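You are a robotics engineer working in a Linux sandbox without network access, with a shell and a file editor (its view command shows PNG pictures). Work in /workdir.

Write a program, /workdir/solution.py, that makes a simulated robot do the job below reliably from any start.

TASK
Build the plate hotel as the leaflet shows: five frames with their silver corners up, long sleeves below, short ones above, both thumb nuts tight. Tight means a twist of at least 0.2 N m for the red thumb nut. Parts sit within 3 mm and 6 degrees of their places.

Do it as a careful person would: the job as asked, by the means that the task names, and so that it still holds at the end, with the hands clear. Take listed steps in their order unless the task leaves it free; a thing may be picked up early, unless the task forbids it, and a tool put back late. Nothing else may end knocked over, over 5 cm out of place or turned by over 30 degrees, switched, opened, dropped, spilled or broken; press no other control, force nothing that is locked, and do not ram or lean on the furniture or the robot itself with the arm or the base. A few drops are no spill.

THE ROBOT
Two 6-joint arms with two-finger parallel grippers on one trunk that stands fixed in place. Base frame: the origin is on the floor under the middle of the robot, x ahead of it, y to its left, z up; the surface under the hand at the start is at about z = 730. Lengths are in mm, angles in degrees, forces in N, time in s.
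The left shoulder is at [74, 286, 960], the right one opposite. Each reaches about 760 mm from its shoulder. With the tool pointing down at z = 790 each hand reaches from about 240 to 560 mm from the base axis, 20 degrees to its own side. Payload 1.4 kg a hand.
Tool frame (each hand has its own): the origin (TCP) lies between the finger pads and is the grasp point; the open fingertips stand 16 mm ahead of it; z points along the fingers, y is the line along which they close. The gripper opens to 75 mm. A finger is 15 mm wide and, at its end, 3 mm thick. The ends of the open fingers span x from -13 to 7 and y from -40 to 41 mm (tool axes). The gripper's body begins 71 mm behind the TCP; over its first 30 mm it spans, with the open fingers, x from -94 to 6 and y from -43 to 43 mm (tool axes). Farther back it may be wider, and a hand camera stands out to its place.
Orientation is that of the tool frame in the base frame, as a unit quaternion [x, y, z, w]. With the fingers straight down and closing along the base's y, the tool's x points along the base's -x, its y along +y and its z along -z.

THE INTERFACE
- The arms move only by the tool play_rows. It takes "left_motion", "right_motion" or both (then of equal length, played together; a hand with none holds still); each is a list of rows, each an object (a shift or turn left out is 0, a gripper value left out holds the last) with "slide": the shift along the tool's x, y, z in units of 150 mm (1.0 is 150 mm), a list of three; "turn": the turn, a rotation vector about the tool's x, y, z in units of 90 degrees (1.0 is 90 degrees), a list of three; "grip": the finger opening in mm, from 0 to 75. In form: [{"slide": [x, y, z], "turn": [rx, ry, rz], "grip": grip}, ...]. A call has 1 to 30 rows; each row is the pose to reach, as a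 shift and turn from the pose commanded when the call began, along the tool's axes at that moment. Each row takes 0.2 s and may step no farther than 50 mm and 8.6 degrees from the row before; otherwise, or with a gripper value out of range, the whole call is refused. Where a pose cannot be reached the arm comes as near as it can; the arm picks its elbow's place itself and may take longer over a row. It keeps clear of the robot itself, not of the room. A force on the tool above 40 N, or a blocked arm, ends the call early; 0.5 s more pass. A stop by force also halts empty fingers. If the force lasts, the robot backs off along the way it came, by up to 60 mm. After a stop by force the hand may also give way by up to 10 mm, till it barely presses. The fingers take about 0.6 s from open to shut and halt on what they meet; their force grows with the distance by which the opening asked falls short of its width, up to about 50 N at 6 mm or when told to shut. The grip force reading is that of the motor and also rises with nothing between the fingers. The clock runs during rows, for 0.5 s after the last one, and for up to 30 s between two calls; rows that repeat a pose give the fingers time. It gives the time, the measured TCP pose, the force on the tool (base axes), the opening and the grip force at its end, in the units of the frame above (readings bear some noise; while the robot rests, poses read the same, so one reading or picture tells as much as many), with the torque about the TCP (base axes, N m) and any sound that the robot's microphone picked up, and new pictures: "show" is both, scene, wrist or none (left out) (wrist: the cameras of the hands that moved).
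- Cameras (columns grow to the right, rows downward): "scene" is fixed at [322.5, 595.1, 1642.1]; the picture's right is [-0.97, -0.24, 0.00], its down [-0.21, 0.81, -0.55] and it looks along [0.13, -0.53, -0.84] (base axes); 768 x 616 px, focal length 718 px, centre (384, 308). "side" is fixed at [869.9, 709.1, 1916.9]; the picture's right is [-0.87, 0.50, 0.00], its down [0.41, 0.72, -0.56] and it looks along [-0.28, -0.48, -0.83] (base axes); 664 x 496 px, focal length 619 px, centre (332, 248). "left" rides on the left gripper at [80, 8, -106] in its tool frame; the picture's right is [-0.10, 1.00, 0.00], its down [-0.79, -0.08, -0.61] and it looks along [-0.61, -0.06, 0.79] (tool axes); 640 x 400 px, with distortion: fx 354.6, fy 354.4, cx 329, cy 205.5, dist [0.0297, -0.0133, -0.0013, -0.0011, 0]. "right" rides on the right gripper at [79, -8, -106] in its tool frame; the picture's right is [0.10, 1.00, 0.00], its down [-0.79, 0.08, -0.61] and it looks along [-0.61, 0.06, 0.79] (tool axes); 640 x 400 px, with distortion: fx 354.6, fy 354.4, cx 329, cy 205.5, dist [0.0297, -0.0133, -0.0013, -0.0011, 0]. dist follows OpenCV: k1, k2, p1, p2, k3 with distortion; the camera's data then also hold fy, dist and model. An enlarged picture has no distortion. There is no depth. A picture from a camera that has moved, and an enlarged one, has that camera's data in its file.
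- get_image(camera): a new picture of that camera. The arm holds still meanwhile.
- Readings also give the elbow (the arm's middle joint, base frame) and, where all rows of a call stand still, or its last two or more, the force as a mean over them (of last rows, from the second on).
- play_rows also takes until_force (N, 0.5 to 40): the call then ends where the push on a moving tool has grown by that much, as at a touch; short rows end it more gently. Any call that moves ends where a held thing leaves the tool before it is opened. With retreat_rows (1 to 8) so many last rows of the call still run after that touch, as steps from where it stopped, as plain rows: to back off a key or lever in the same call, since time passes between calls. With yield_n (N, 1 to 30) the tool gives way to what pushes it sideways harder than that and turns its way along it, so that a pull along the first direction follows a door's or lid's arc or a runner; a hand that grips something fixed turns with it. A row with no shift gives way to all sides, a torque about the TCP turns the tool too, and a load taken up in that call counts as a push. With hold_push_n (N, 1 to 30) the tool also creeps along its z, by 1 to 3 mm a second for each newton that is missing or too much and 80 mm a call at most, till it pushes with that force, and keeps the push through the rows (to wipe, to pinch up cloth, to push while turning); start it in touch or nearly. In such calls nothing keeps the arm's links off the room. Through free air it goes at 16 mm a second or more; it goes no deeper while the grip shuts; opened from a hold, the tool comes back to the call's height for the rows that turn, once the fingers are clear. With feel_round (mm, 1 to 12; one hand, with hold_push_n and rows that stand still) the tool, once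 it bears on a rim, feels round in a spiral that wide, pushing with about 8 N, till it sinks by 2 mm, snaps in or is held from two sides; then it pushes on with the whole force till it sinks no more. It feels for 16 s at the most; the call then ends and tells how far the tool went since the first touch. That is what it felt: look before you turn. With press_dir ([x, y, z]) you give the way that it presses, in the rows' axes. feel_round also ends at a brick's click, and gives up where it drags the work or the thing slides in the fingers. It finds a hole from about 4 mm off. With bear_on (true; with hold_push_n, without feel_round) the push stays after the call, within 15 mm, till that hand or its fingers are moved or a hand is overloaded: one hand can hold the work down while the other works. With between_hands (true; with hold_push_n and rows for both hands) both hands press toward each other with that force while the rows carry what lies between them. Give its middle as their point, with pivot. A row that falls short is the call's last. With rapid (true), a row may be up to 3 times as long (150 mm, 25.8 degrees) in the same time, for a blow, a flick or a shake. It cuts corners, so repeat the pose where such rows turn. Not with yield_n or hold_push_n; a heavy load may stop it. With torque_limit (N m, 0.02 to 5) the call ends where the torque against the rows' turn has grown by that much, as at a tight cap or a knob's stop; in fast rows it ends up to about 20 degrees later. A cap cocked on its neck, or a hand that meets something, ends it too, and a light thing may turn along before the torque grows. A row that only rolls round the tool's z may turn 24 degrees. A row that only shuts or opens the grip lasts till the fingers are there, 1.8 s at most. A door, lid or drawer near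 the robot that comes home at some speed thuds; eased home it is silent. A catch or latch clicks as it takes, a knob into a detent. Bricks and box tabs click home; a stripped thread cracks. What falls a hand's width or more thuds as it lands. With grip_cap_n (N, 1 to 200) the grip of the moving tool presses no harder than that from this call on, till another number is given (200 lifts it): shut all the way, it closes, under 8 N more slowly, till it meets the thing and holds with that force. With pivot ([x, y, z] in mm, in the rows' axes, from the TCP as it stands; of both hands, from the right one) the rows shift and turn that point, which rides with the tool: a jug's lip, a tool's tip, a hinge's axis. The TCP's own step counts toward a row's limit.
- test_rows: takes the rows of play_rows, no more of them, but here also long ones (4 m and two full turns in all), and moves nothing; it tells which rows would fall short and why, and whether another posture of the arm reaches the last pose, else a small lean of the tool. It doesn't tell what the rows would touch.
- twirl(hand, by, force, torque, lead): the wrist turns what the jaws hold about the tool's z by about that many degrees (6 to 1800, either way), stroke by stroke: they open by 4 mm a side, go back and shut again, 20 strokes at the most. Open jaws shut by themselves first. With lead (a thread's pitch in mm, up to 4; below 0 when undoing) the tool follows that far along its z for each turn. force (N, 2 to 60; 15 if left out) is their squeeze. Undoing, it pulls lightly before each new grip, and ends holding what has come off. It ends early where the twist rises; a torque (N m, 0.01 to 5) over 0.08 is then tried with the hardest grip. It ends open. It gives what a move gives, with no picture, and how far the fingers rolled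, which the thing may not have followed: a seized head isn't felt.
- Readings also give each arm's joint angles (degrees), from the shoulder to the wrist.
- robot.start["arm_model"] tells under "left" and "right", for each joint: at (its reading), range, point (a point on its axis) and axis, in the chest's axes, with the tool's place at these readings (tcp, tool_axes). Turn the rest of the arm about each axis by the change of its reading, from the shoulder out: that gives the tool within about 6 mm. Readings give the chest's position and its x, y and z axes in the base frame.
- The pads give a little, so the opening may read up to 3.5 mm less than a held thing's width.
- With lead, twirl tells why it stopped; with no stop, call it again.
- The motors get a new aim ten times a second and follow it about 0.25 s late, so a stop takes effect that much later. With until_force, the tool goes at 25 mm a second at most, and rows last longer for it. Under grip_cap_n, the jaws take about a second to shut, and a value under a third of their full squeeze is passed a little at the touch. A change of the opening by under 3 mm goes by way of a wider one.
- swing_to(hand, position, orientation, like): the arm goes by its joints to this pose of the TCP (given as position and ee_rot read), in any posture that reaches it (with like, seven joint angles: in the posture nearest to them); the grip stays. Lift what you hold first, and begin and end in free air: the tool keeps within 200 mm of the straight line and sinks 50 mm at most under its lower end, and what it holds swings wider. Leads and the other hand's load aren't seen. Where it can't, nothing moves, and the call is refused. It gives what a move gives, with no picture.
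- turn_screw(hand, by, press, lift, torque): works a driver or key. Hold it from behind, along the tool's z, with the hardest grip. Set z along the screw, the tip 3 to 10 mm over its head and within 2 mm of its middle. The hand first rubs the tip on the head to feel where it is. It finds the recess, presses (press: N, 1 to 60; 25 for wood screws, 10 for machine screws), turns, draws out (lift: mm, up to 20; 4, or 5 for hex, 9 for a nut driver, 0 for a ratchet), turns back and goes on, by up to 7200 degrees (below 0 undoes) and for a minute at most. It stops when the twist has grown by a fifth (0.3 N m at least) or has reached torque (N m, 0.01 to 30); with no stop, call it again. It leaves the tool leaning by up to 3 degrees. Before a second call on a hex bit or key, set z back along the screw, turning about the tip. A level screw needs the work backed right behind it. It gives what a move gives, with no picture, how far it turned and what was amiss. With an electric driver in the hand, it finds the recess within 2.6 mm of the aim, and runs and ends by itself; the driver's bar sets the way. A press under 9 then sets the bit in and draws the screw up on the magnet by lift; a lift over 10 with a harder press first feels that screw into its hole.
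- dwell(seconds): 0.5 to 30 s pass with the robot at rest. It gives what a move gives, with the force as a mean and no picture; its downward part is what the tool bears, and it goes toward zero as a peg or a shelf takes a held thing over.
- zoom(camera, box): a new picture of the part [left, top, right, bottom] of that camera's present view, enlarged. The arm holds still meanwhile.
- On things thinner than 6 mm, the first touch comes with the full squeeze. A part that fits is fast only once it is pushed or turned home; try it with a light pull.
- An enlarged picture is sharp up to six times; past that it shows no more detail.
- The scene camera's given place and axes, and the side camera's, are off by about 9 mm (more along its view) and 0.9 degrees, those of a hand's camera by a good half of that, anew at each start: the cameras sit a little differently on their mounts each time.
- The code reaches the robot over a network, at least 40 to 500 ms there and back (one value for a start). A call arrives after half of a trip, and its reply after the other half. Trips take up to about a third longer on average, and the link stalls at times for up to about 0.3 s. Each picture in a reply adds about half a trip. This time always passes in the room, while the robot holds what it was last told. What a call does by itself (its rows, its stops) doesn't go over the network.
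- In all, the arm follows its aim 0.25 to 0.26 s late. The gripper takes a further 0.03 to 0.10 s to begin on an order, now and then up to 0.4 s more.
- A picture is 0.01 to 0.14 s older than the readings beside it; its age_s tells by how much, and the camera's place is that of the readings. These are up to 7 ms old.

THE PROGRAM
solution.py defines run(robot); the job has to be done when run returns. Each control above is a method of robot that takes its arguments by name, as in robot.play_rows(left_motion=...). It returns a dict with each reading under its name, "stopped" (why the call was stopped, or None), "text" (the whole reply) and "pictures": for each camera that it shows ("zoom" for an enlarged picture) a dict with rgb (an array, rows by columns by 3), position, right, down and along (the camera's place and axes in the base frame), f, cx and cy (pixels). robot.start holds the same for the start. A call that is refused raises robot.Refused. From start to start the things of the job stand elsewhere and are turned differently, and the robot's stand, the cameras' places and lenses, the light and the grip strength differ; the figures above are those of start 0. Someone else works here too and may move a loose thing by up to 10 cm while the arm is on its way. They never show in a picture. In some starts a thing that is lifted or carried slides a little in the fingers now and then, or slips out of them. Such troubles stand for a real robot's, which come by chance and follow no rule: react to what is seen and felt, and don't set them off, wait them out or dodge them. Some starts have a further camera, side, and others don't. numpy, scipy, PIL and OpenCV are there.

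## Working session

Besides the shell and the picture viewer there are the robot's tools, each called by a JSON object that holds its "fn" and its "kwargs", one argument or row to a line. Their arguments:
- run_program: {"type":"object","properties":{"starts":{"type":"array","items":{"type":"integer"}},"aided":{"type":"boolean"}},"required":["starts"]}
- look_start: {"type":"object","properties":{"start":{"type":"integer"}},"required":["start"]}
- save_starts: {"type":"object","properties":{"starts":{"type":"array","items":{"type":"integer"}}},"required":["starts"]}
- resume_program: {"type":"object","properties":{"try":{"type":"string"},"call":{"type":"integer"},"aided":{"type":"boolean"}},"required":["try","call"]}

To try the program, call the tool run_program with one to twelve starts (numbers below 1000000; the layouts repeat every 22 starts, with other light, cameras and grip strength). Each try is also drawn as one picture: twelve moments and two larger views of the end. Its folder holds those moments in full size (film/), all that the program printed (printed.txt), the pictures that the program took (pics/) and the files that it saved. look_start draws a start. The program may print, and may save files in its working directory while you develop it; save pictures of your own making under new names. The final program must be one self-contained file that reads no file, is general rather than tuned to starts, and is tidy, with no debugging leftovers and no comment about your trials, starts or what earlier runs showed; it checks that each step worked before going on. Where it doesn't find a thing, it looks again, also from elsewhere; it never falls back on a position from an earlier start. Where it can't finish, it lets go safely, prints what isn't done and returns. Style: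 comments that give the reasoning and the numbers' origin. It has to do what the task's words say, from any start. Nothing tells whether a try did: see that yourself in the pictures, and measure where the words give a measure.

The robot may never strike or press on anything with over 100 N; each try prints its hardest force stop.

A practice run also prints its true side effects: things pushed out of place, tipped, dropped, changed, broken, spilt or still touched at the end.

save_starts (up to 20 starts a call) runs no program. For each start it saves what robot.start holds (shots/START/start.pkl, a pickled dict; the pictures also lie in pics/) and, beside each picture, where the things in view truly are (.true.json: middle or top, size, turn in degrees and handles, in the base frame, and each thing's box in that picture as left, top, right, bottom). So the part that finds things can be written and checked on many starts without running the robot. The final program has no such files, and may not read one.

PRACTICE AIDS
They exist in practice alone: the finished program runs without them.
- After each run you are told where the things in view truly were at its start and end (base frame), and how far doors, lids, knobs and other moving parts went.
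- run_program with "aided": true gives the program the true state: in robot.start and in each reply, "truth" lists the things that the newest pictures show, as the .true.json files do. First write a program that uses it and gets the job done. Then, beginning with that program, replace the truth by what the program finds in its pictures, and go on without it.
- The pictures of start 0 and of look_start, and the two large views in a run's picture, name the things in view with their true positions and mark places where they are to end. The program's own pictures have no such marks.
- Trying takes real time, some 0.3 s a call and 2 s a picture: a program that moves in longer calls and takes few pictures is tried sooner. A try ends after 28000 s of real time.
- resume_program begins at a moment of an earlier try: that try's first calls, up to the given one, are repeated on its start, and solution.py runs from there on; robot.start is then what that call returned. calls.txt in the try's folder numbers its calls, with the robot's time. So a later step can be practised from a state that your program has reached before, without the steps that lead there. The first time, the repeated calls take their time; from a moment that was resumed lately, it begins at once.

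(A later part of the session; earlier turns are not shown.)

{"fn": "run_program", "kwargs": {
  "starts": [3083,3088,3090,3105,3110,3112,3127,3132,3134,3149,3154,3156],
  "aided": true
}}

```text
start 3083: the program ran to its end; ended at 177 s after 93 calls; force stops 0; side effects: none; picture: runs/036_start3083/film.png
truly, at the start (base frame, mm): hotel base middle [496.0, -67.0, 837.0], turned -87.0 degrees; plate frame middle [593.0, 267.0, 739.0], turned 77.0 degrees; long sleeve middle [371.0, -167.0, 756.0], turned 71.0 degrees; long sleeve middle [647.0, -97.0, 750.0], turned -158.0 degrees; plate frame middle [747.0, -194.0, 739.0], turned -1.0 degrees; long sleeve middle [417.0, 70.0, 750.0], turned 19.0 degrees; long sleeve middle [358.0, -22.0, 756.0], turned -100.0 degrees; plate frame middle [456.0, 199.0, 739.0], turned -89.0 degrees; short sleeve middle [341.0, -302.0, 742.0], turned 128.0 degrees; short sleeve middle [537.0, 103.0, 742.0], turned -43.0 degrees; plate frame middle [481.0, -382.0, 739.0], turned 174.0 degrees; short sleeve middle [281.0, -184.0, 742.0], turned -60.0 degrees; short sleeve middle [287.0, -286.0, 742.0], turned 108.0 degrees; plate frame middle [320.0, 197.0, 739.0], turned -104.0 degrees; red thumb nut middle [472.0, -225.0, 738.0], turned 82.0 degrees; red thumb nut middle [488.0, -274.0, 738.0], turned -92.0 degrees
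truly, at the end (base frame, mm): hotel base middle [496.0, -67.0, 837.0], turned -87.0 degrees; plate frame middle [593.0, 267.0, 739.0], turned 77.0 degrees; long sleeve middle [371.0, -167.0, 756.0], turned 71.0 degrees; long sleeve middle [366.0, 64.0, 750.0], turned -146.0 degrees; plate frame middle [747.0, -194.0, 739.0], turned -1.0 degrees; long sleeve middle [417.0, 70.0, 750.0], turned 19.0 degrees; long sleeve middle [358.0, -22.0, 756.0], turned -100.0 degrees; plate frame middle [535.0, -107.0, 750.0], turned -63.0 degrees; short sleeve middle [341.0, -302.0, 742.0], turned 128.0 degrees; short sleeve middle [537.0, 103.0, 742.0], turned -43.0 degrees; plate frame middle [481.0, -382.0, 739.0], turned 174.0 degrees; short sleeve middle [281.0, -184.0, 742.0], turned -60.0 degrees; short sleeve middle [287.0, -286.0, 742.0], turned 108.0 degrees; plate frame middle [320.0, 197.0, 739.0], turned -104.0 degrees; red thumb nut middle [472.0, -225.0, 738.0], turned 82.0 degrees; red thumb nut middle [488.0, -274.0, 738.0], turned -92.0 degrees
At 93 s: the frame is not where it was.
stack 0 tight set() t 177.1

start 3088: the program ran to its end; ended at 117 s after 66 calls; force stops 0; side effects: none; picture: runs/036_start3088/film.png
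truly, at the start (base frame, mm): hotel base middle [590.0, 7.0, 837.0], turned 94.0 degrees; plate frame middle [651.0, 323.0, 739.0], turned -95.0 degrees; long sleeve middle [668.0, 141.0, 750.0], turned 139.0 degrees; long sleeve middle [454.0, -171.0, 750.0], turned -14.0 degrees; plate frame middle [768.0, -211.0, 739.0], turned 69.0 degrees; long sleeve middle [491.0, 25.0, 750.0], turned -36.0 degrees; long sleeve middle [386.0, 160.0, 750.0], turned -164.0 degrees; plate frame middle [511.0, 299.0, 739.0], turned -94.0 degrees; short sleeve middle [325.0, 162.0, 742.0], turned -60.0 degrees; short sleeve middle [354.0, -249.0, 742.0], turned 14.0 degrees; plate frame middle [553.0, -316.0, 739.0], turned 105.0 degrees; short sleeve middle [398.0, -101.0, 742.0], turned 106.0 degrees; short sleeve middle [450.0, -123.0, 742.0], turned -36.0 degrees; plate frame middle [381.0, 300.0, 739.0], turned -85.0 degrees; red thumb nut middle [523.0, 147.0, 738.0], turned -63.0 degrees; red thumb nut middle [405.0, -161.0, 738.0], turned -110.0 degrees
truly, at the end (base frame, mm): hotel base middle [590.0, 7.0, 837.0], turned 94.0 degrees; plate frame middle [651.0, 323.0, 739.0], turned -95.0 degrees; long sleeve middle [668.0, 141.0, 750.0], turned 139.0 degrees; long sleeve middle [454.0, -171.0, 750.0], turned -14.0 degrees; plate frame middle [768.0, -211.0, 739.0], turned 69.0 degrees; long sleeve middle [470.0, 32.0, 750.0], turned -48.0 degrees; long sleeve middle [386.0, 160.0, 750.0], turned -164.0 degrees; plate frame middle [511.0, 299.0, 739.0], turned -94.0 degrees; short sleeve middle [325.0, 162.0, 742.0], turned -60.0 degrees; short sleeve middle [354.0, -249.0, 742.0], turned 14.0 degrees; plate frame middle [553.0, -316.0, 739.0], turned 105.0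 degrees; short sleeve middle [398.0, -101.0, 742.0], turned 106.0 degrees; short sleeve middle [450.0, -123.0, 742.0], turned -36.0 degrees; plate frame middle [526.0, 13.0, 748.0], turned -106.0 degrees; red thumb nut middle [523.0, 147.0, 738.0], turned -63.0 degrees; red thumb nut middle [405.0, -161.0, 738.0], turned -110.0 degrees
stack 0 tight set() t 117.2

start 3090: the program ran to its end; ended at 131 s after 66 calls; force stops 0; side effects: none; picture: runs/036_start3090/film.png
truly, at the start (base frame, mm): hotel base middle [568.0, -3.0, 837.0], turned -91.0 degrees; plate frame middle [644.0, 218.0, 739.0], turned -92.0 degrees; long sleeve middle [329.0, -56.0, 750.0], turned -50.0 degrees; long sleeve middle [429.0, -58.0, 756.0], turned 143.0 degrees; plate frame middle [663.0, -245.0, 739.0], turned 110.0 degrees; long sleeve middle [458.0, 124.0, 750.0], turned 139.0 degrees; long sleeve middle [433.0, -177.0, 750.0], turned 117.0 degrees; plate frame middle [517.0, 269.0, 739.0], turned -86.0 degrees; short sleeve middle [420.0, 30.0, 748.0], turned 98.0 degrees; short sleeve middle [484.0, 74.0, 742.0], turned -111.0 degrees; plate frame middle [494.0, -355.0, 739.0], turned -90.0 degrees; short sleeve middle [552.0, -191.0, 742.0], turned -93.0 degrees; short sleeve middle [325.0, -130.0, 742.0], turned -33.0 degrees; plate frame middle [383.0, 230.0, 739.0], turned -90.0 degrees; red thumb nut middle [378.0, -293.0, 738.0], turned -19.0 degrees; red thumb nut middle [373.0, -345.0, 738.0], turned 13.0 degrees
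truly, at the end (base frame, mm): hotel base middle [568.0, -3.0, 837.0], turned -91.0 degrees; plate frame middle [644.0, 218.0, 739.0], turned -92.0 degrees; long sleeve middle [329.0, -56.0, 750.0], turned -50.0 degrees; long sleeve middle [429.0, -58.0, 756.0], turned 143.0 degrees; plate frame middle [663.0, -245.0, 739.0], turned 110.0 degrees; long sleeve middle [417.0, 130.0, 739.0], turned 50.0 degrees; long sleeve middle [433.0, -177.0, 750.0], turned 117.0 degrees; plate frame middle [517.0, 269.0, 739.0], turned -86.0 degrees; short sleeve middle [419.0, 31.0, 749.0], turned 99.0 degrees; short sleeve middle [484.0, 75.0, 743.0], turned -111.0 degrees; plate frame middle [494.0, -355.0, 739.0], turned -90.0 degrees; short sleeve middle [552.0, -191.0, 742.0], turned -93.0 degrees; short sleeve middle [325.0, -130.0, 742.0], turned -33.0 degrees; plate frame middle [456.0, 71.0, 759.0], turned -76.0 degrees; red thumb nut middle [378.0, -293.0, 738.0], turned -19.0 degrees; red thumb nut middle [373.0, -345.0, 738.0], turned 13.0 degrees
stack 0 tight set() t 131.2

start 3105: the program ran to its end; ended at 152 s after 84 calls; force stops 0; side effects: none; picture: runs/036_start3105/film.png
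truly, at the start (base frame, mm): hotel base middle [496.0, -67.0, 837.0], turned -87.0 degrees; plate frame middle [593.0, 267.0, 739.0], turned 77.0 degrees; long sleeve middle [371.0, -167.0, 756.0], turned 71.0 degrees; long sleeve middle [647.0, -97.0, 750.0], turned -158.0 degrees; plate frame middle [747.0, -194.0, 739.0], turned -1.0 degrees; long sleeve middle [417.0, 70.0, 750.0], turned 19.0 degrees; long sleeve middle [358.0, -22.0, 756.0], turned -100.0 degrees; plate frame middle [456.0, 199.0, 739.0], turned -89.0 degrees; short sleeve middle [341.0, -302.0, 742.0], turned 128.0 degrees; short sleeve middle [537.0, 103.0, 742.0], turned -43.0 degrees; plate frame middle [481.0, -382.0, 739.0], turned 174.0 degrees; short sleeve middle [281.0, -184.0, 742.0], turned -60.0 degrees; short sleeve middle [287.0, -286.0, 742.0], turned 108.0 degrees; plate frame middle [320.0, 197.0, 739.0], turned -104.0 degrees; red thumb nut middle [472.0, -225.0, 738.0], turned 82.0 degrees; red thumb nut middle [488.0, -274.0, 738.0], turned -92.0 degrees
truly, at the end (base frame, mm): hotel base middle [496.0, -67.0, 837.0], turned -87.0 degrees; plate frame middle [593.0, 267.0, 739.0], turned 77.0 degrees; long sleeve middle [371.0, -167.0, 756.0], turned 71.0 degrees; long sleeve middle [367.0, 62.0, 750.0], turned -147.0 degrees; plate frame middle [747.0, -194.0, 739.0], turned -1.0 degrees; long sleeve middle [417.0, 70.0, 750.0], turned 19.0 degrees; long sleeve middle [358.0, -22.0, 756.0], turned -100.0 degrees; plate frame middle [506.0, -1.0, 758.0], turned -97.0 degrees; short sleeve middle [341.0, -302.0, 742.0], turned 128.0 degrees; short sleeve middle [537.0, 103.0, 742.0], turned -43.0 degrees; plate frame middle [481.0, -382.0, 739.0], turned 174.0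 degrees; short sleeve middle [281.0, -184.0, 742.0], turned -60.0 degrees; short sleeve middle [287.0, -286.0, 742.0], turned 108.0 degrees; plate frame middle [320.0, 197.0, 739.0], turned -104.0 degrees; red thumb nut middle [472.0, -225.0, 738.0], turned 82.0 degrees; red thumb nut middle [488.0, -274.0, 738.0], turned -92.0 degrees
stack 0 tight set() t 151.9

start 3110: the program ran to its end; ended at 120 s after 66 calls; force stops 0; side effects: none; picture: runs/036_start3110/film.png
truly, at the start (base frame, mm): hotel base middle [590.0, 7.0, 837.0], turned 94.0 degrees; plate frame middle [651.0, 323.0, 739.0], turned -95.0 degrees; long sleeve middle [668.0, 141.0, 750.0], turned 139.0 degrees; long sleeve middle [454.0, -171.0, 750.0], turned -14.0 degrees; plate frame middle [768.0, -211.0, 739.0], turned 69.0 degrees; long sleeve middle [491.0, 25.0, 750.0], turned -36.0 degrees; long sleeve middle [386.0, 160.0, 750.0], turned -164.0 degrees; plate frame middle [511.0, 299.0, 739.0], turned -94.0 degrees; short sleeve middle [325.0, 162.0, 742.0], turned -60.0 degrees; short sleeve middle [354.0, -249.0, 742.0], turned 14.0 degrees; plate frame middle [553.0, -316.0, 739.0], turned 105.0 degrees; short sleeve middle [398.0, -101.0, 742.0], turned 106.0 degrees; short sleeve middle [450.0, -123.0, 742.0], turned -36.0 degrees; plate frame middle [381.0, 300.0, 739.0], turned -85.0 degrees; red thumb nut middle [523.0, 147.0, 738.0], turned -63.0 degrees; red thumb nut middle [405.0, -161.0, 738.0], turned -110.0 degrees
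truly, at the end (base frame, mm): hotel base middle [590.0, 7.0, 837.0], turned 94.0 degrees; plate frame middle [651.0, 323.0, 739.0], turned -95.0 degrees; long sleeve middle [668.0, 141.0, 750.0], turned 139.0 degrees; long sleeve middle [454.0, -171.0, 750.0], turned -14.0 degrees; plate frame middle [768.0, -211.0, 739.0], turned 69.0 degrees; long sleeve middle [491.0, 25.0, 750.0], turned -36.0 degrees; long sleeve middle [386.0, 160.0, 750.0], turned -164.0 degrees; plate frame middle [511.0, 299.0, 739.0], turned -94.0 degrees; short sleeve middle [325.0, 162.0, 742.0], turned -60.0 degrees; short sleeve middle [354.0, -249.0, 742.0], turned 14.0 degrees; plate frame middle [553.0, -316.0, 739.0], turned 105.0 degrees; short sleeve middle [398.0, -101.0, 742.0], turned 106.0 degrees; short sleeve middle [450.0, -123.0, 742.0], turned -36.0 degrees; plate frame middle [519.0, 105.0, 754.0], turned -67.0 degrees; red thumb nut middle [468.0, 169.0, 738.0], turned -20.0 degrees; red thumb nut middle [405.0, -161.0, 738.0], turned -110.0 degrees
stack 0 tight set() t 120.3

start 3112: the program ran to its end; ended at 126 s after 67 calls; force stops 0; side effects: none; picture: runs/036_start3112/film.png
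truly, at the start (base frame, mm): hotel base middle [568.0, -3.0, 837.0], turned -91.0 degrees; plate frame middle [644.0, 218.0, 739.0], turned -92.0 degrees; long sleeve middle [329.0, -56.0, 750.0], turned -50.0 degrees; long sleeve middle [429.0, -58.0, 756.0], turned 143.0 degrees; plate frame middle [663.0, -245.0, 739.0], turned 110.0 degrees; long sleeve middle [458.0, 124.0, 750.0], turned 139.0 degrees; long sleeve middle [433.0, -177.0, 750.0], turned 117.0 degrees; plate frame middle [517.0, 269.0, 739.0], turned -86.0 degrees; short sleeve middle [420.0, 30.0, 748.0], turned 98.0 degrees; short sleeve middle [484.0, 74.0, 742.0], turned -111.0 degrees; plate frame middle [494.0, -355.0, 739.0], turned -90.0 degrees; short sleeve middle [552.0, -191.0, 742.0], turned -93.0 degrees; short sleeve middle [325.0, -130.0, 742.0], turned -33.0 degrees; plate frame middle [383.0, 230.0, 739.0], turned -90.0 degrees; red thumb nut middle [378.0, -293.0, 738.0], turned -19.0 degrees; red thumb nut middle [373.0, -345.0, 738.0], turned 13.0 degrees
truly, at the end (base frame, mm): hotel base middle [568.0, -3.0, 837.0], turned -91.0 degrees; plate frame middle [644.0, 218.0, 739.0], turned -92.0 degrees; long sleeve middle [329.0, -56.0, 750.0], turned -50.0 degrees; long sleeve middle [429.0, -58.0, 756.0], turned 143.0 degrees; plate frame middle [663.0, -245.0, 739.0], turned 110.0 degrees; long sleeve middle [458.0, 124.0, 750.0], turned 139.0 degrees; long sleeve middle [433.0, -177.0, 750.0], turned 117.0 degrees; plate frame middle [517.0, 269.0, 739.0], turned -86.0 degrees; short sleeve middle [382.0, 21.0, 748.0], turned 78.0 degrees; short sleeve middle [475.0, 108.0, 742.0], turned -42.0 degrees; plate frame middle [494.0, -355.0, 739.0], turned -90.0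 degrees; short sleeve middle [552.0, -191.0, 742.0], turned -93.0 degrees; short sleeve middle [325.0, -130.0, 742.0], turned -33.0 degrees; plate frame middle [470.0, -4.0, 749.0], turned -60.0 degrees; red thumb nut middle [378.0, -293.0, 738.0], turned -19.0 degrees; red thumb nut middle [373.0, -345.0, 738.0], turned 13.0 degrees
stack 0 tight set() t 126.0

start 3127: the program ran to its end; ended at 312 s after 184 calls; force stops 0; side effects: none; picture: runs/036_start3127/film.png
truly, at the start (base frame, mm): hotel base middle [496.0, -67.0, 837.0], turned -87.0 degrees; plate frame middle [593.0, 267.0, 739.0], turned 77.0 degrees; long sleeve middle [371.0, -167.0, 756.0], turned 71.0 degrees; long sleeve middle [647.0, -97.0, 750.0], turned -158.0 degrees; plate frame middle [747.0, -194.0, 739.0], turned -1.0 degrees; long sleeve middle [417.0, 70.0, 750.0], turned 19.0 degrees; long sleeve middle [358.0, -22.0, 756.0], turned -100.0 degrees; plate frame middle [456.0, 199.0, 739.0], turned -89.0 degrees; short sleeve middle [341.0, -302.0, 742.0], turned 128.0 degrees; short sleeve middle [537.0, 103.0, 742.0], turned -43.0 degrees; plate frame middle [481.0, -382.0, 739.0], turned 174.0 degrees; short sleeve middle [281.0, -184.0, 742.0], turned -60.0 degrees; short sleeve middle [287.0, -286.0, 742.0], turned 108.0 degrees; plate frame middle [320.0, 197.0, 739.0], turned -104.0 degrees; red thumb nut middle [472.0, -225.0, 738.0], turned 82.0 degrees; red thumb nut middle [488.0, -274.0, 738.0], turned -92.0 degrees
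truly, at the end (base frame, mm): hotel base middle [496.0, -67.0, 837.0], turned -87.0 degrees; plate frame middle [593.0, 267.0, 739.0], turned 77.0 degrees; long sleeve middle [499.0, -151.0, 776.0], turned 124.0 degrees; long sleeve middle [491.0, 17.0, 776.0], turned -167.0 degrees; plate frame middle [747.0, -194.0, 739.0], turned -1.0 degrees; long sleeve middle [417.0, 70.0, 750.0], turned 19.0 degrees; long sleeve middle [358.0, -22.0, 756.0], turned -100.0 degrees; plate frame middle [495.0, -67.0, 753.0], turned -87.0 degrees; short sleeve middle [341.0, -302.0, 742.0], turned 128.0 degrees; short sleeve middle [537.0, 103.0, 742.0], turned -43.0 degrees; plate frame middle [537.0, -106.0, 769.0], turned -81.0 degrees; short sleeve middle [281.0, -184.0, 742.0], turned -60.0 degrees; short sleeve middle [287.0, -286.0, 742.0], turned 108.0 degrees; plate frame middle [320.0, 197.0, 739.0], turned -104.0 degrees; red thumb nut middle [472.0, -225.0, 738.0], turned 82.0 degrees; red thumb nut middle [488.0, -274.0, 738.0], turned -92.0 degrees
truly, parts that move: spray bottle trigger turns from 0 (shut) to 20 (open) degrees: -0 at the start, -0 to -0 on the way, -0 at the end
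stack 3 tight set() t 312.1

start 3132: the program ran to its end; ended at 287 s after 180 calls; force stops 0; side effects: none; picture: runs/036_start3132/film.png
truly, at the start (base frame, mm): hotel base middle [590.0, 7.0, 837.0], turned 94.0 degrees; plate frame middle [651.0, 323.0, 739.0], turned -95.0 degrees; long sleeve middle [668.0, 141.0, 750.0], turned 139.0 degrees; long sleeve middle [454.0, -171.0, 750.0], turned -14.0 degrees; plate frame middle [768.0, -211.0, 739.0], turned 69.0 degrees; long sleeve middle [491.0, 25.0, 750.0], turned -36.0 degrees; long sleeve middle [386.0, 160.0, 750.0], turned -164.0 degrees; plate frame middle [511.0, 299.0, 739.0], turned -94.0 degrees; short sleeve middle [325.0, 162.0, 742.0], turned -60.0 degrees; short sleeve middle [354.0, -249.0, 742.0], turned 14.0 degrees; plate frame middle [553.0, -316.0, 739.0], turned 105.0 degrees; short sleeve middle [398.0, -101.0, 742.0], turned 106.0 degrees; short sleeve middle [450.0, -123.0, 742.0], turned -36.0 degrees; plate frame middle [381.0, 300.0, 739.0], turned -85.0 degrees; red thumb nut middle [523.0, 147.0, 738.0], turned -63.0 degrees; red thumb nut middle [405.0, -161.0, 738.0], turned -110.0 degrees
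truly, at the end (base frame, mm): hotel base middle [590.0, 7.0, 837.0], turned 94.0 degrees; plate frame middle [651.0, 323.0, 739.0], turned -95.0 degrees; long sleeve middle [584.0, 91.0, 776.0], turned 117.0 degrees; long sleeve middle [596.0, -76.0, 776.0], turned -64.0 degrees; plate frame middle [768.0, -211.0, 739.0], turned 69.0 degrees; long sleeve middle [481.0, 27.0, 750.0], turned -38.0 degrees; long sleeve middle [386.0, 160.0, 750.0], turned -164.0 degrees; plate frame middle [467.0, 42.0, 746.0], turned -97.0 degrees; short sleeve middle [325.0, 162.0, 742.0], turned -60.0 degrees; short sleeve middle [354.0, -249.0, 742.0], turned 14.0 degrees; plate frame middle [553.0, -316.0, 739.0], turned 105.0 degrees; short sleeve middle [398.0, -101.0, 742.0], turned 106.0 degrees; short sleeve middle [450.0, -123.0, 742.0], turned -36.0 degrees; plate frame middle [591.0, 7.0, 753.0], turned -86.0 degrees; red thumb nut middle [523.0, 147.0, 738.0], turned -63.0 degrees; red thumb nut middle [405.0, -161.0, 738.0], turned -110.0 degrees
stack 3 tight set() t 286.9

start 3134: the program ran to its end; ended at 275 s after 157 calls; force stops 0; side effects: none; picture: runs/036_start3134/film.png
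truly, at the start (base frame, mm): hotel base middle [568.0, -3.0, 837.0], turned -91.0 degrees; plate frame middle [644.0, 218.0, 739.0], turned -92.0 degrees; long sleeve middle [329.0, -56.0, 750.0], turned -50.0 degrees; long sleeve middle [429.0, -58.0, 756.0], turned 143.0 degrees; plate frame middle [663.0, -245.0, 739.0], turned 110.0 degrees; long sleeve middle [458.0, 124.0, 750.0], turned 139.0 degrees; long sleeve middle [433.0, -177.0, 750.0], turned 117.0 degrees; plate frame middle [517.0, 269.0, 739.0], turned -86.0 degrees; short sleeve middle [420.0, 30.0, 748.0], turned 98.0 degrees; short sleeve middle [484.0, 74.0, 742.0], turned -111.0 degrees; plate frame middle [494.0, -355.0, 739.0], turned -90.0 degrees; short sleeve middle [552.0, -191.0, 742.0], turned -93.0 degrees; short sleeve middle [325.0, -130.0, 742.0], turned -33.0 degrees; plate frame middle [383.0, 230.0, 739.0], turned -90.0 degrees; red thumb nut middle [378.0, -293.0, 738.0], turned -19.0 degrees; red thumb nut middle [373.0, -345.0, 738.0], turned 13.0 degrees
truly, at the end (base frame, mm): hotel base middle [568.0, -3.0, 837.0], turned -91.0 degrees; plate frame middle [644.0, 218.0, 739.0], turned -92.0 degrees; long sleeve middle [329.0, -56.0, 750.0], turned -50.0 degrees; long sleeve middle [429.0, -58.0, 756.0], turned 143.0 degrees; plate frame middle [663.0, -245.0, 739.0], turned 110.0 degrees; long sleeve middle [569.0, 81.0, 776.0], turned 167.0 degrees; long sleeve middle [567.0, -86.0, 776.0], turned 124.0 degrees; plate frame middle [568.0, -4.0, 805.0], turned -91.0 degrees; short sleeve middle [420.0, 30.0, 748.0], turned 98.0 degrees; short sleeve middle [484.0, 74.0, 742.0], turned -111.0 degrees; plate frame middle [494.0, -355.0, 739.0], turned -90.0 degrees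; short sleeve middle [552.0, -191.0, 742.0], turned -93.0 degrees; short sleeve middle [325.0, -130.0, 742.0], turned -33.0 degrees; plate frame middle [568.0, -3.0, 753.0], turned -91.0 degrees; red thumb nut middle [378.0, -293.0, 738.0], turned -19.0 degrees; red thumb nut middle [373.0, -345.0, 738.0], turned 13.0 degrees
stack 3 tight set() t 274.6

start 3149: the program ran to its end; ended at 288 s after 176 calls; force stops 0; side effects: none; picture: runs/036_start3149/film.png
truly, at the start (base frame, mm): hotel base middle [496.0, -67.0, 837.0], turned -87.0 degrees; plate frame middle [593.0, 267.0, 739.0], turned 77.0 degrees; long sleeve middle [371.0, -167.0, 756.0], turned 71.0 degrees; long sleeve middle [647.0, -97.0, 750.0], turned -158.0 degrees; plate frame middle [747.0, -194.0, 739.0], turned -1.0 degrees; long sleeve middle [417.0, 70.0, 750.0], turned 19.0 degrees; long sleeve middle [358.0, -22.0, 756.0], turned -100.0 degrees; plate frame middle [456.0, 199.0, 739.0], turned -89.0 degrees; short sleeve middle [341.0, -302.0, 742.0], turned 128.0 degrees; short sleeve middle [537.0, 103.0, 742.0], turned -43.0 degrees; plate frame middle [481.0, -382.0, 739.0], turned 174.0 degrees; short sleeve middle [281.0, -184.0, 742.0], turned -60.0 degrees; short sleeve middle [287.0, -286.0, 742.0], turned 108.0 degrees; plate frame middle [320.0, 197.0, 739.0], turned -104.0 degrees; red thumb nut middle [472.0, -225.0, 738.0], turned 82.0 degrees; red thumb nut middle [488.0, -274.0, 738.0], turned -92.0 degrees
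truly, at the end (base frame, mm): hotel base middle [496.0, -67.0, 837.0], turned -87.0 degrees; plate frame middle [593.0, 267.0, 739.0], turned 77.0 degrees; long sleeve middle [500.0, -151.0, 776.0], turned 67.0 degrees; long sleeve middle [491.0, 17.0, 776.0], turned -142.0 degrees; plate frame middle [747.0, -194.0, 739.0], turned -1.0 degrees; long sleeve middle [417.0, 70.0, 750.0], turned 19.0 degrees; long sleeve middle [358.0, -22.0, 756.0], turned -100.0 degrees; plate frame middle [496.0, -67.0, 753.0], turned -87.0 degrees; short sleeve middle [341.0, -302.0, 742.0], turned 128.0 degrees; short sleeve middle [537.0, 103.0, 742.0], turned -43.0 degrees; plate frame middle [504.0, -118.0, 764.0], turned -81.0 degrees; short sleeve middle [281.0, -184.0, 742.0], turned -60.0 degrees; short sleeve middle [287.0, -286.0, 742.0], turned 108.0 degrees; plate frame middle [320.0, 197.0, 739.0], turned -104.0 degrees; red thumb nut middle [472.0, -225.0, 738.0], turned 82.0 degrees; red thumb nut middle [488.0, -274.0, 738.0], turned -92.0 degrees
stack 3 tight set() t 288.1

start 3154: the program ran to its end; ended at 409 s after 263 calls; force stops 0; side effects: none; picture: runs/036_start3154/film.png
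truly, at the start (base frame, mm): hotel base middle [590.0, 7.0, 837.0], turned 94.0 degrees; plate frame middle [651.0, 323.0, 739.0], turned -95.0 degrees; long sleeve middle [668.0, 141.0, 750.0], turned 139.0 degrees; long sleeve middle [454.0, -171.0, 750.0], turned -14.0 degrees; plate frame middle [768.0, -211.0, 739.0], turned 69.0 degrees; long sleeve middle [491.0, 25.0, 750.0], turned -36.0 degrees; long sleeve middle [386.0, 160.0, 750.0], turned -164.0 degrees; plate frame middle [511.0, 299.0, 739.0], turned -94.0 degrees; short sleeve middle [325.0, 162.0, 742.0], turned -60.0 degrees; short sleeve middle [354.0, -249.0, 742.0], turned 14.0 degrees; plate frame middle [553.0, -316.0, 739.0], turned 105.0 degrees; short sleeve middle [398.0, -101.0, 742.0], turned 106.0 degrees; short sleeve middle [450.0, -123.0, 742.0], turned -36.0 degrees; plate frame middle [381.0, 300.0, 739.0], turned -85.0 degrees; red thumb nut middle [523.0, 147.0, 738.0], turned -63.0 degrees; red thumb nut middle [405.0, -161.0, 738.0], turned -110.0 degrees
truly, at the end (base frame, mm): hotel base middle [590.0, 7.0, 837.0], turned 94.0 degrees; plate frame middle [498.0, -14.0, 750.0], turned -96.0 degrees; long sleeve middle [584.0, 91.0, 776.0], turned 168.0 degrees; long sleeve middle [597.0, -76.0, 776.0], turned -17.0 degrees; plate frame middle [768.0, -211.0, 739.0], turned 69.0 degrees; long sleeve middle [597.0, -77.0, 828.0], turned -54.0 degrees; long sleeve middle [585.0, 91.0, 828.0], turned -164.0 degrees; plate frame middle [591.0, 7.0, 805.0], turned -86.0 degrees; short sleeve middle [325.0, 162.0, 742.0], turned -60.0 degrees; short sleeve middle [354.0, -249.0, 742.0], turned 14.0 degrees; plate frame middle [553.0, -316.0, 739.0], turned 105.0 degrees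; short sleeve middle [398.0, -101.0, 742.0], turned 106.0 degrees; short sleeve middle [450.0, -123.0, 742.0], turned -36.0 degrees; plate frame middle [591.0, 7.0, 753.0], turned -86.0 degrees; red thumb nut middle [523.0, 147.0, 738.0], turned -63.0 degrees; red thumb nut middle [405.0, -161.0, 738.0], turned -110.0 degrees
stack 6 tight set() t 409.4

start 3156: the program ran to its end; ended at 404 s after 253 calls; force stops 0; side effects: none; picture: runs/036_start3156/film.png
truly, at the start (base frame, mm): hotel base middle [568.0, -3.0, 837.0], turned -91.0 degrees; plate frame middle [644.0, 218.0, 739.0], turned -92.0 degrees; long sleeve middle [329.0, -56.0, 750.0], turned -50.0 degrees; long sleeve middle [429.0, -58.0, 756.0], turned 143.0 degrees; plate frame middle [663.0, -245.0, 739.0], turned 110.0 degrees; long sleeve middle [458.0, 124.0, 750.0], turned 139.0 degrees; long sleeve middle [433.0, -177.0, 750.0], turned 117.0 degrees; plate frame middle [517.0, 269.0, 739.0], turned -86.0 degrees; short sleeve middle [420.0, 30.0, 748.0], turned 98.0 degrees; short sleeve middle [484.0, 74.0, 742.0], turned -111.0 degrees; plate frame middle [494.0, -355.0, 739.0], turned -90.0 degrees; short sleeve middle [552.0, -191.0, 742.0], turned -93.0 degrees; short sleeve middle [325.0, -130.0, 742.0], turned -33.0 degrees; plate frame middle [383.0, 230.0, 739.0], turned -90.0 degrees; red thumb nut middle [378.0, -293.0, 738.0], turned -19.0 degrees; red thumb nut middle [373.0, -345.0, 738.0], turned 13.0 degrees
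truly, at the end (base frame, mm): hotel base middle [568.0, -3.0, 837.0], turned -91.0 degrees; plate frame middle [644.0, 218.0, 739.0], turned -92.0 degrees; long sleeve middle [567.0, -87.0, 829.0], turned -78.0 degrees; long sleeve middle [569.0, 81.0, 829.0], turned -157.0 degrees; plate frame middle [663.0, -245.0, 739.0], turned 110.0 degrees; long sleeve middle [570.0, 81.0, 776.0], turned 150.0 degrees; long sleeve middle [567.0, -87.0, 776.0], turned 120.0 degrees; plate frame middle [568.0, -3.0, 805.0], turned -91.0 degrees; short sleeve middle [420.0, 30.0, 748.0], turned 98.0 degrees; short sleeve middle [484.0, 74.0, 742.0], turned -111.0 degrees; plate frame middle [548.0, -59.0, 874.0], turned -107.0 degrees; short sleeve middle [552.0, -191.0, 742.0], turned -93.0 degrees; short sleeve middle [325.0, -130.0, 742.0], turned -33.0 degrees; plate frame middle [568.0, -3.0, 753.0], turned -91.0 degrees; red thumb nut middle [378.0, -293.0, 738.0], turned -19.0 degrees; red thumb nut middle [373.0, -345.0, 738.0], turned 13.0 degrees
stack 6 tight set() t 403.9
```

```bash
cd /workdir; ls; wc -l dev/m*.py dev/dbg.py final_v1.py; cat final.sh all.sh
```

```text
__pycache__
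all.sh
dev
dev_bak10
dev_bak11
dev_bak12
dev_bak13
dev_bak14
dev_bak6
dev_bak7
dev_bak8
dev_bak9
final.sh
final_v1.py
mk.sh
pics
runs
shots
solution.py
start0
    15 dev/m0.py
   138 dev/m1.py
    88 dev/m2.py
    63 dev/m2x.py
   588 dev/m3.py
   207 dev/m4.py
   220 dev/m5.py
    25 dev/m5a.py
   548 dev/m6.py
   618 dev/m7.py
    14 dev/mont.py
   122 dev/dbg.py
  2370 final_v1.py
  5016 total
#!/bin/bash
cd /workdir/dev; cat m0.py m1.py m2.py m3.py m5.py m6.py m4.py m7.py | grep -v '# DEV$' > ${1:-../solution.py}; python3 -m py_compile ${1:-../solution.py}; date
#!/bin/bash
cd /workdir; ./mk.sh m1 m2 m3 m5 m6 m4 m7 dbg
```

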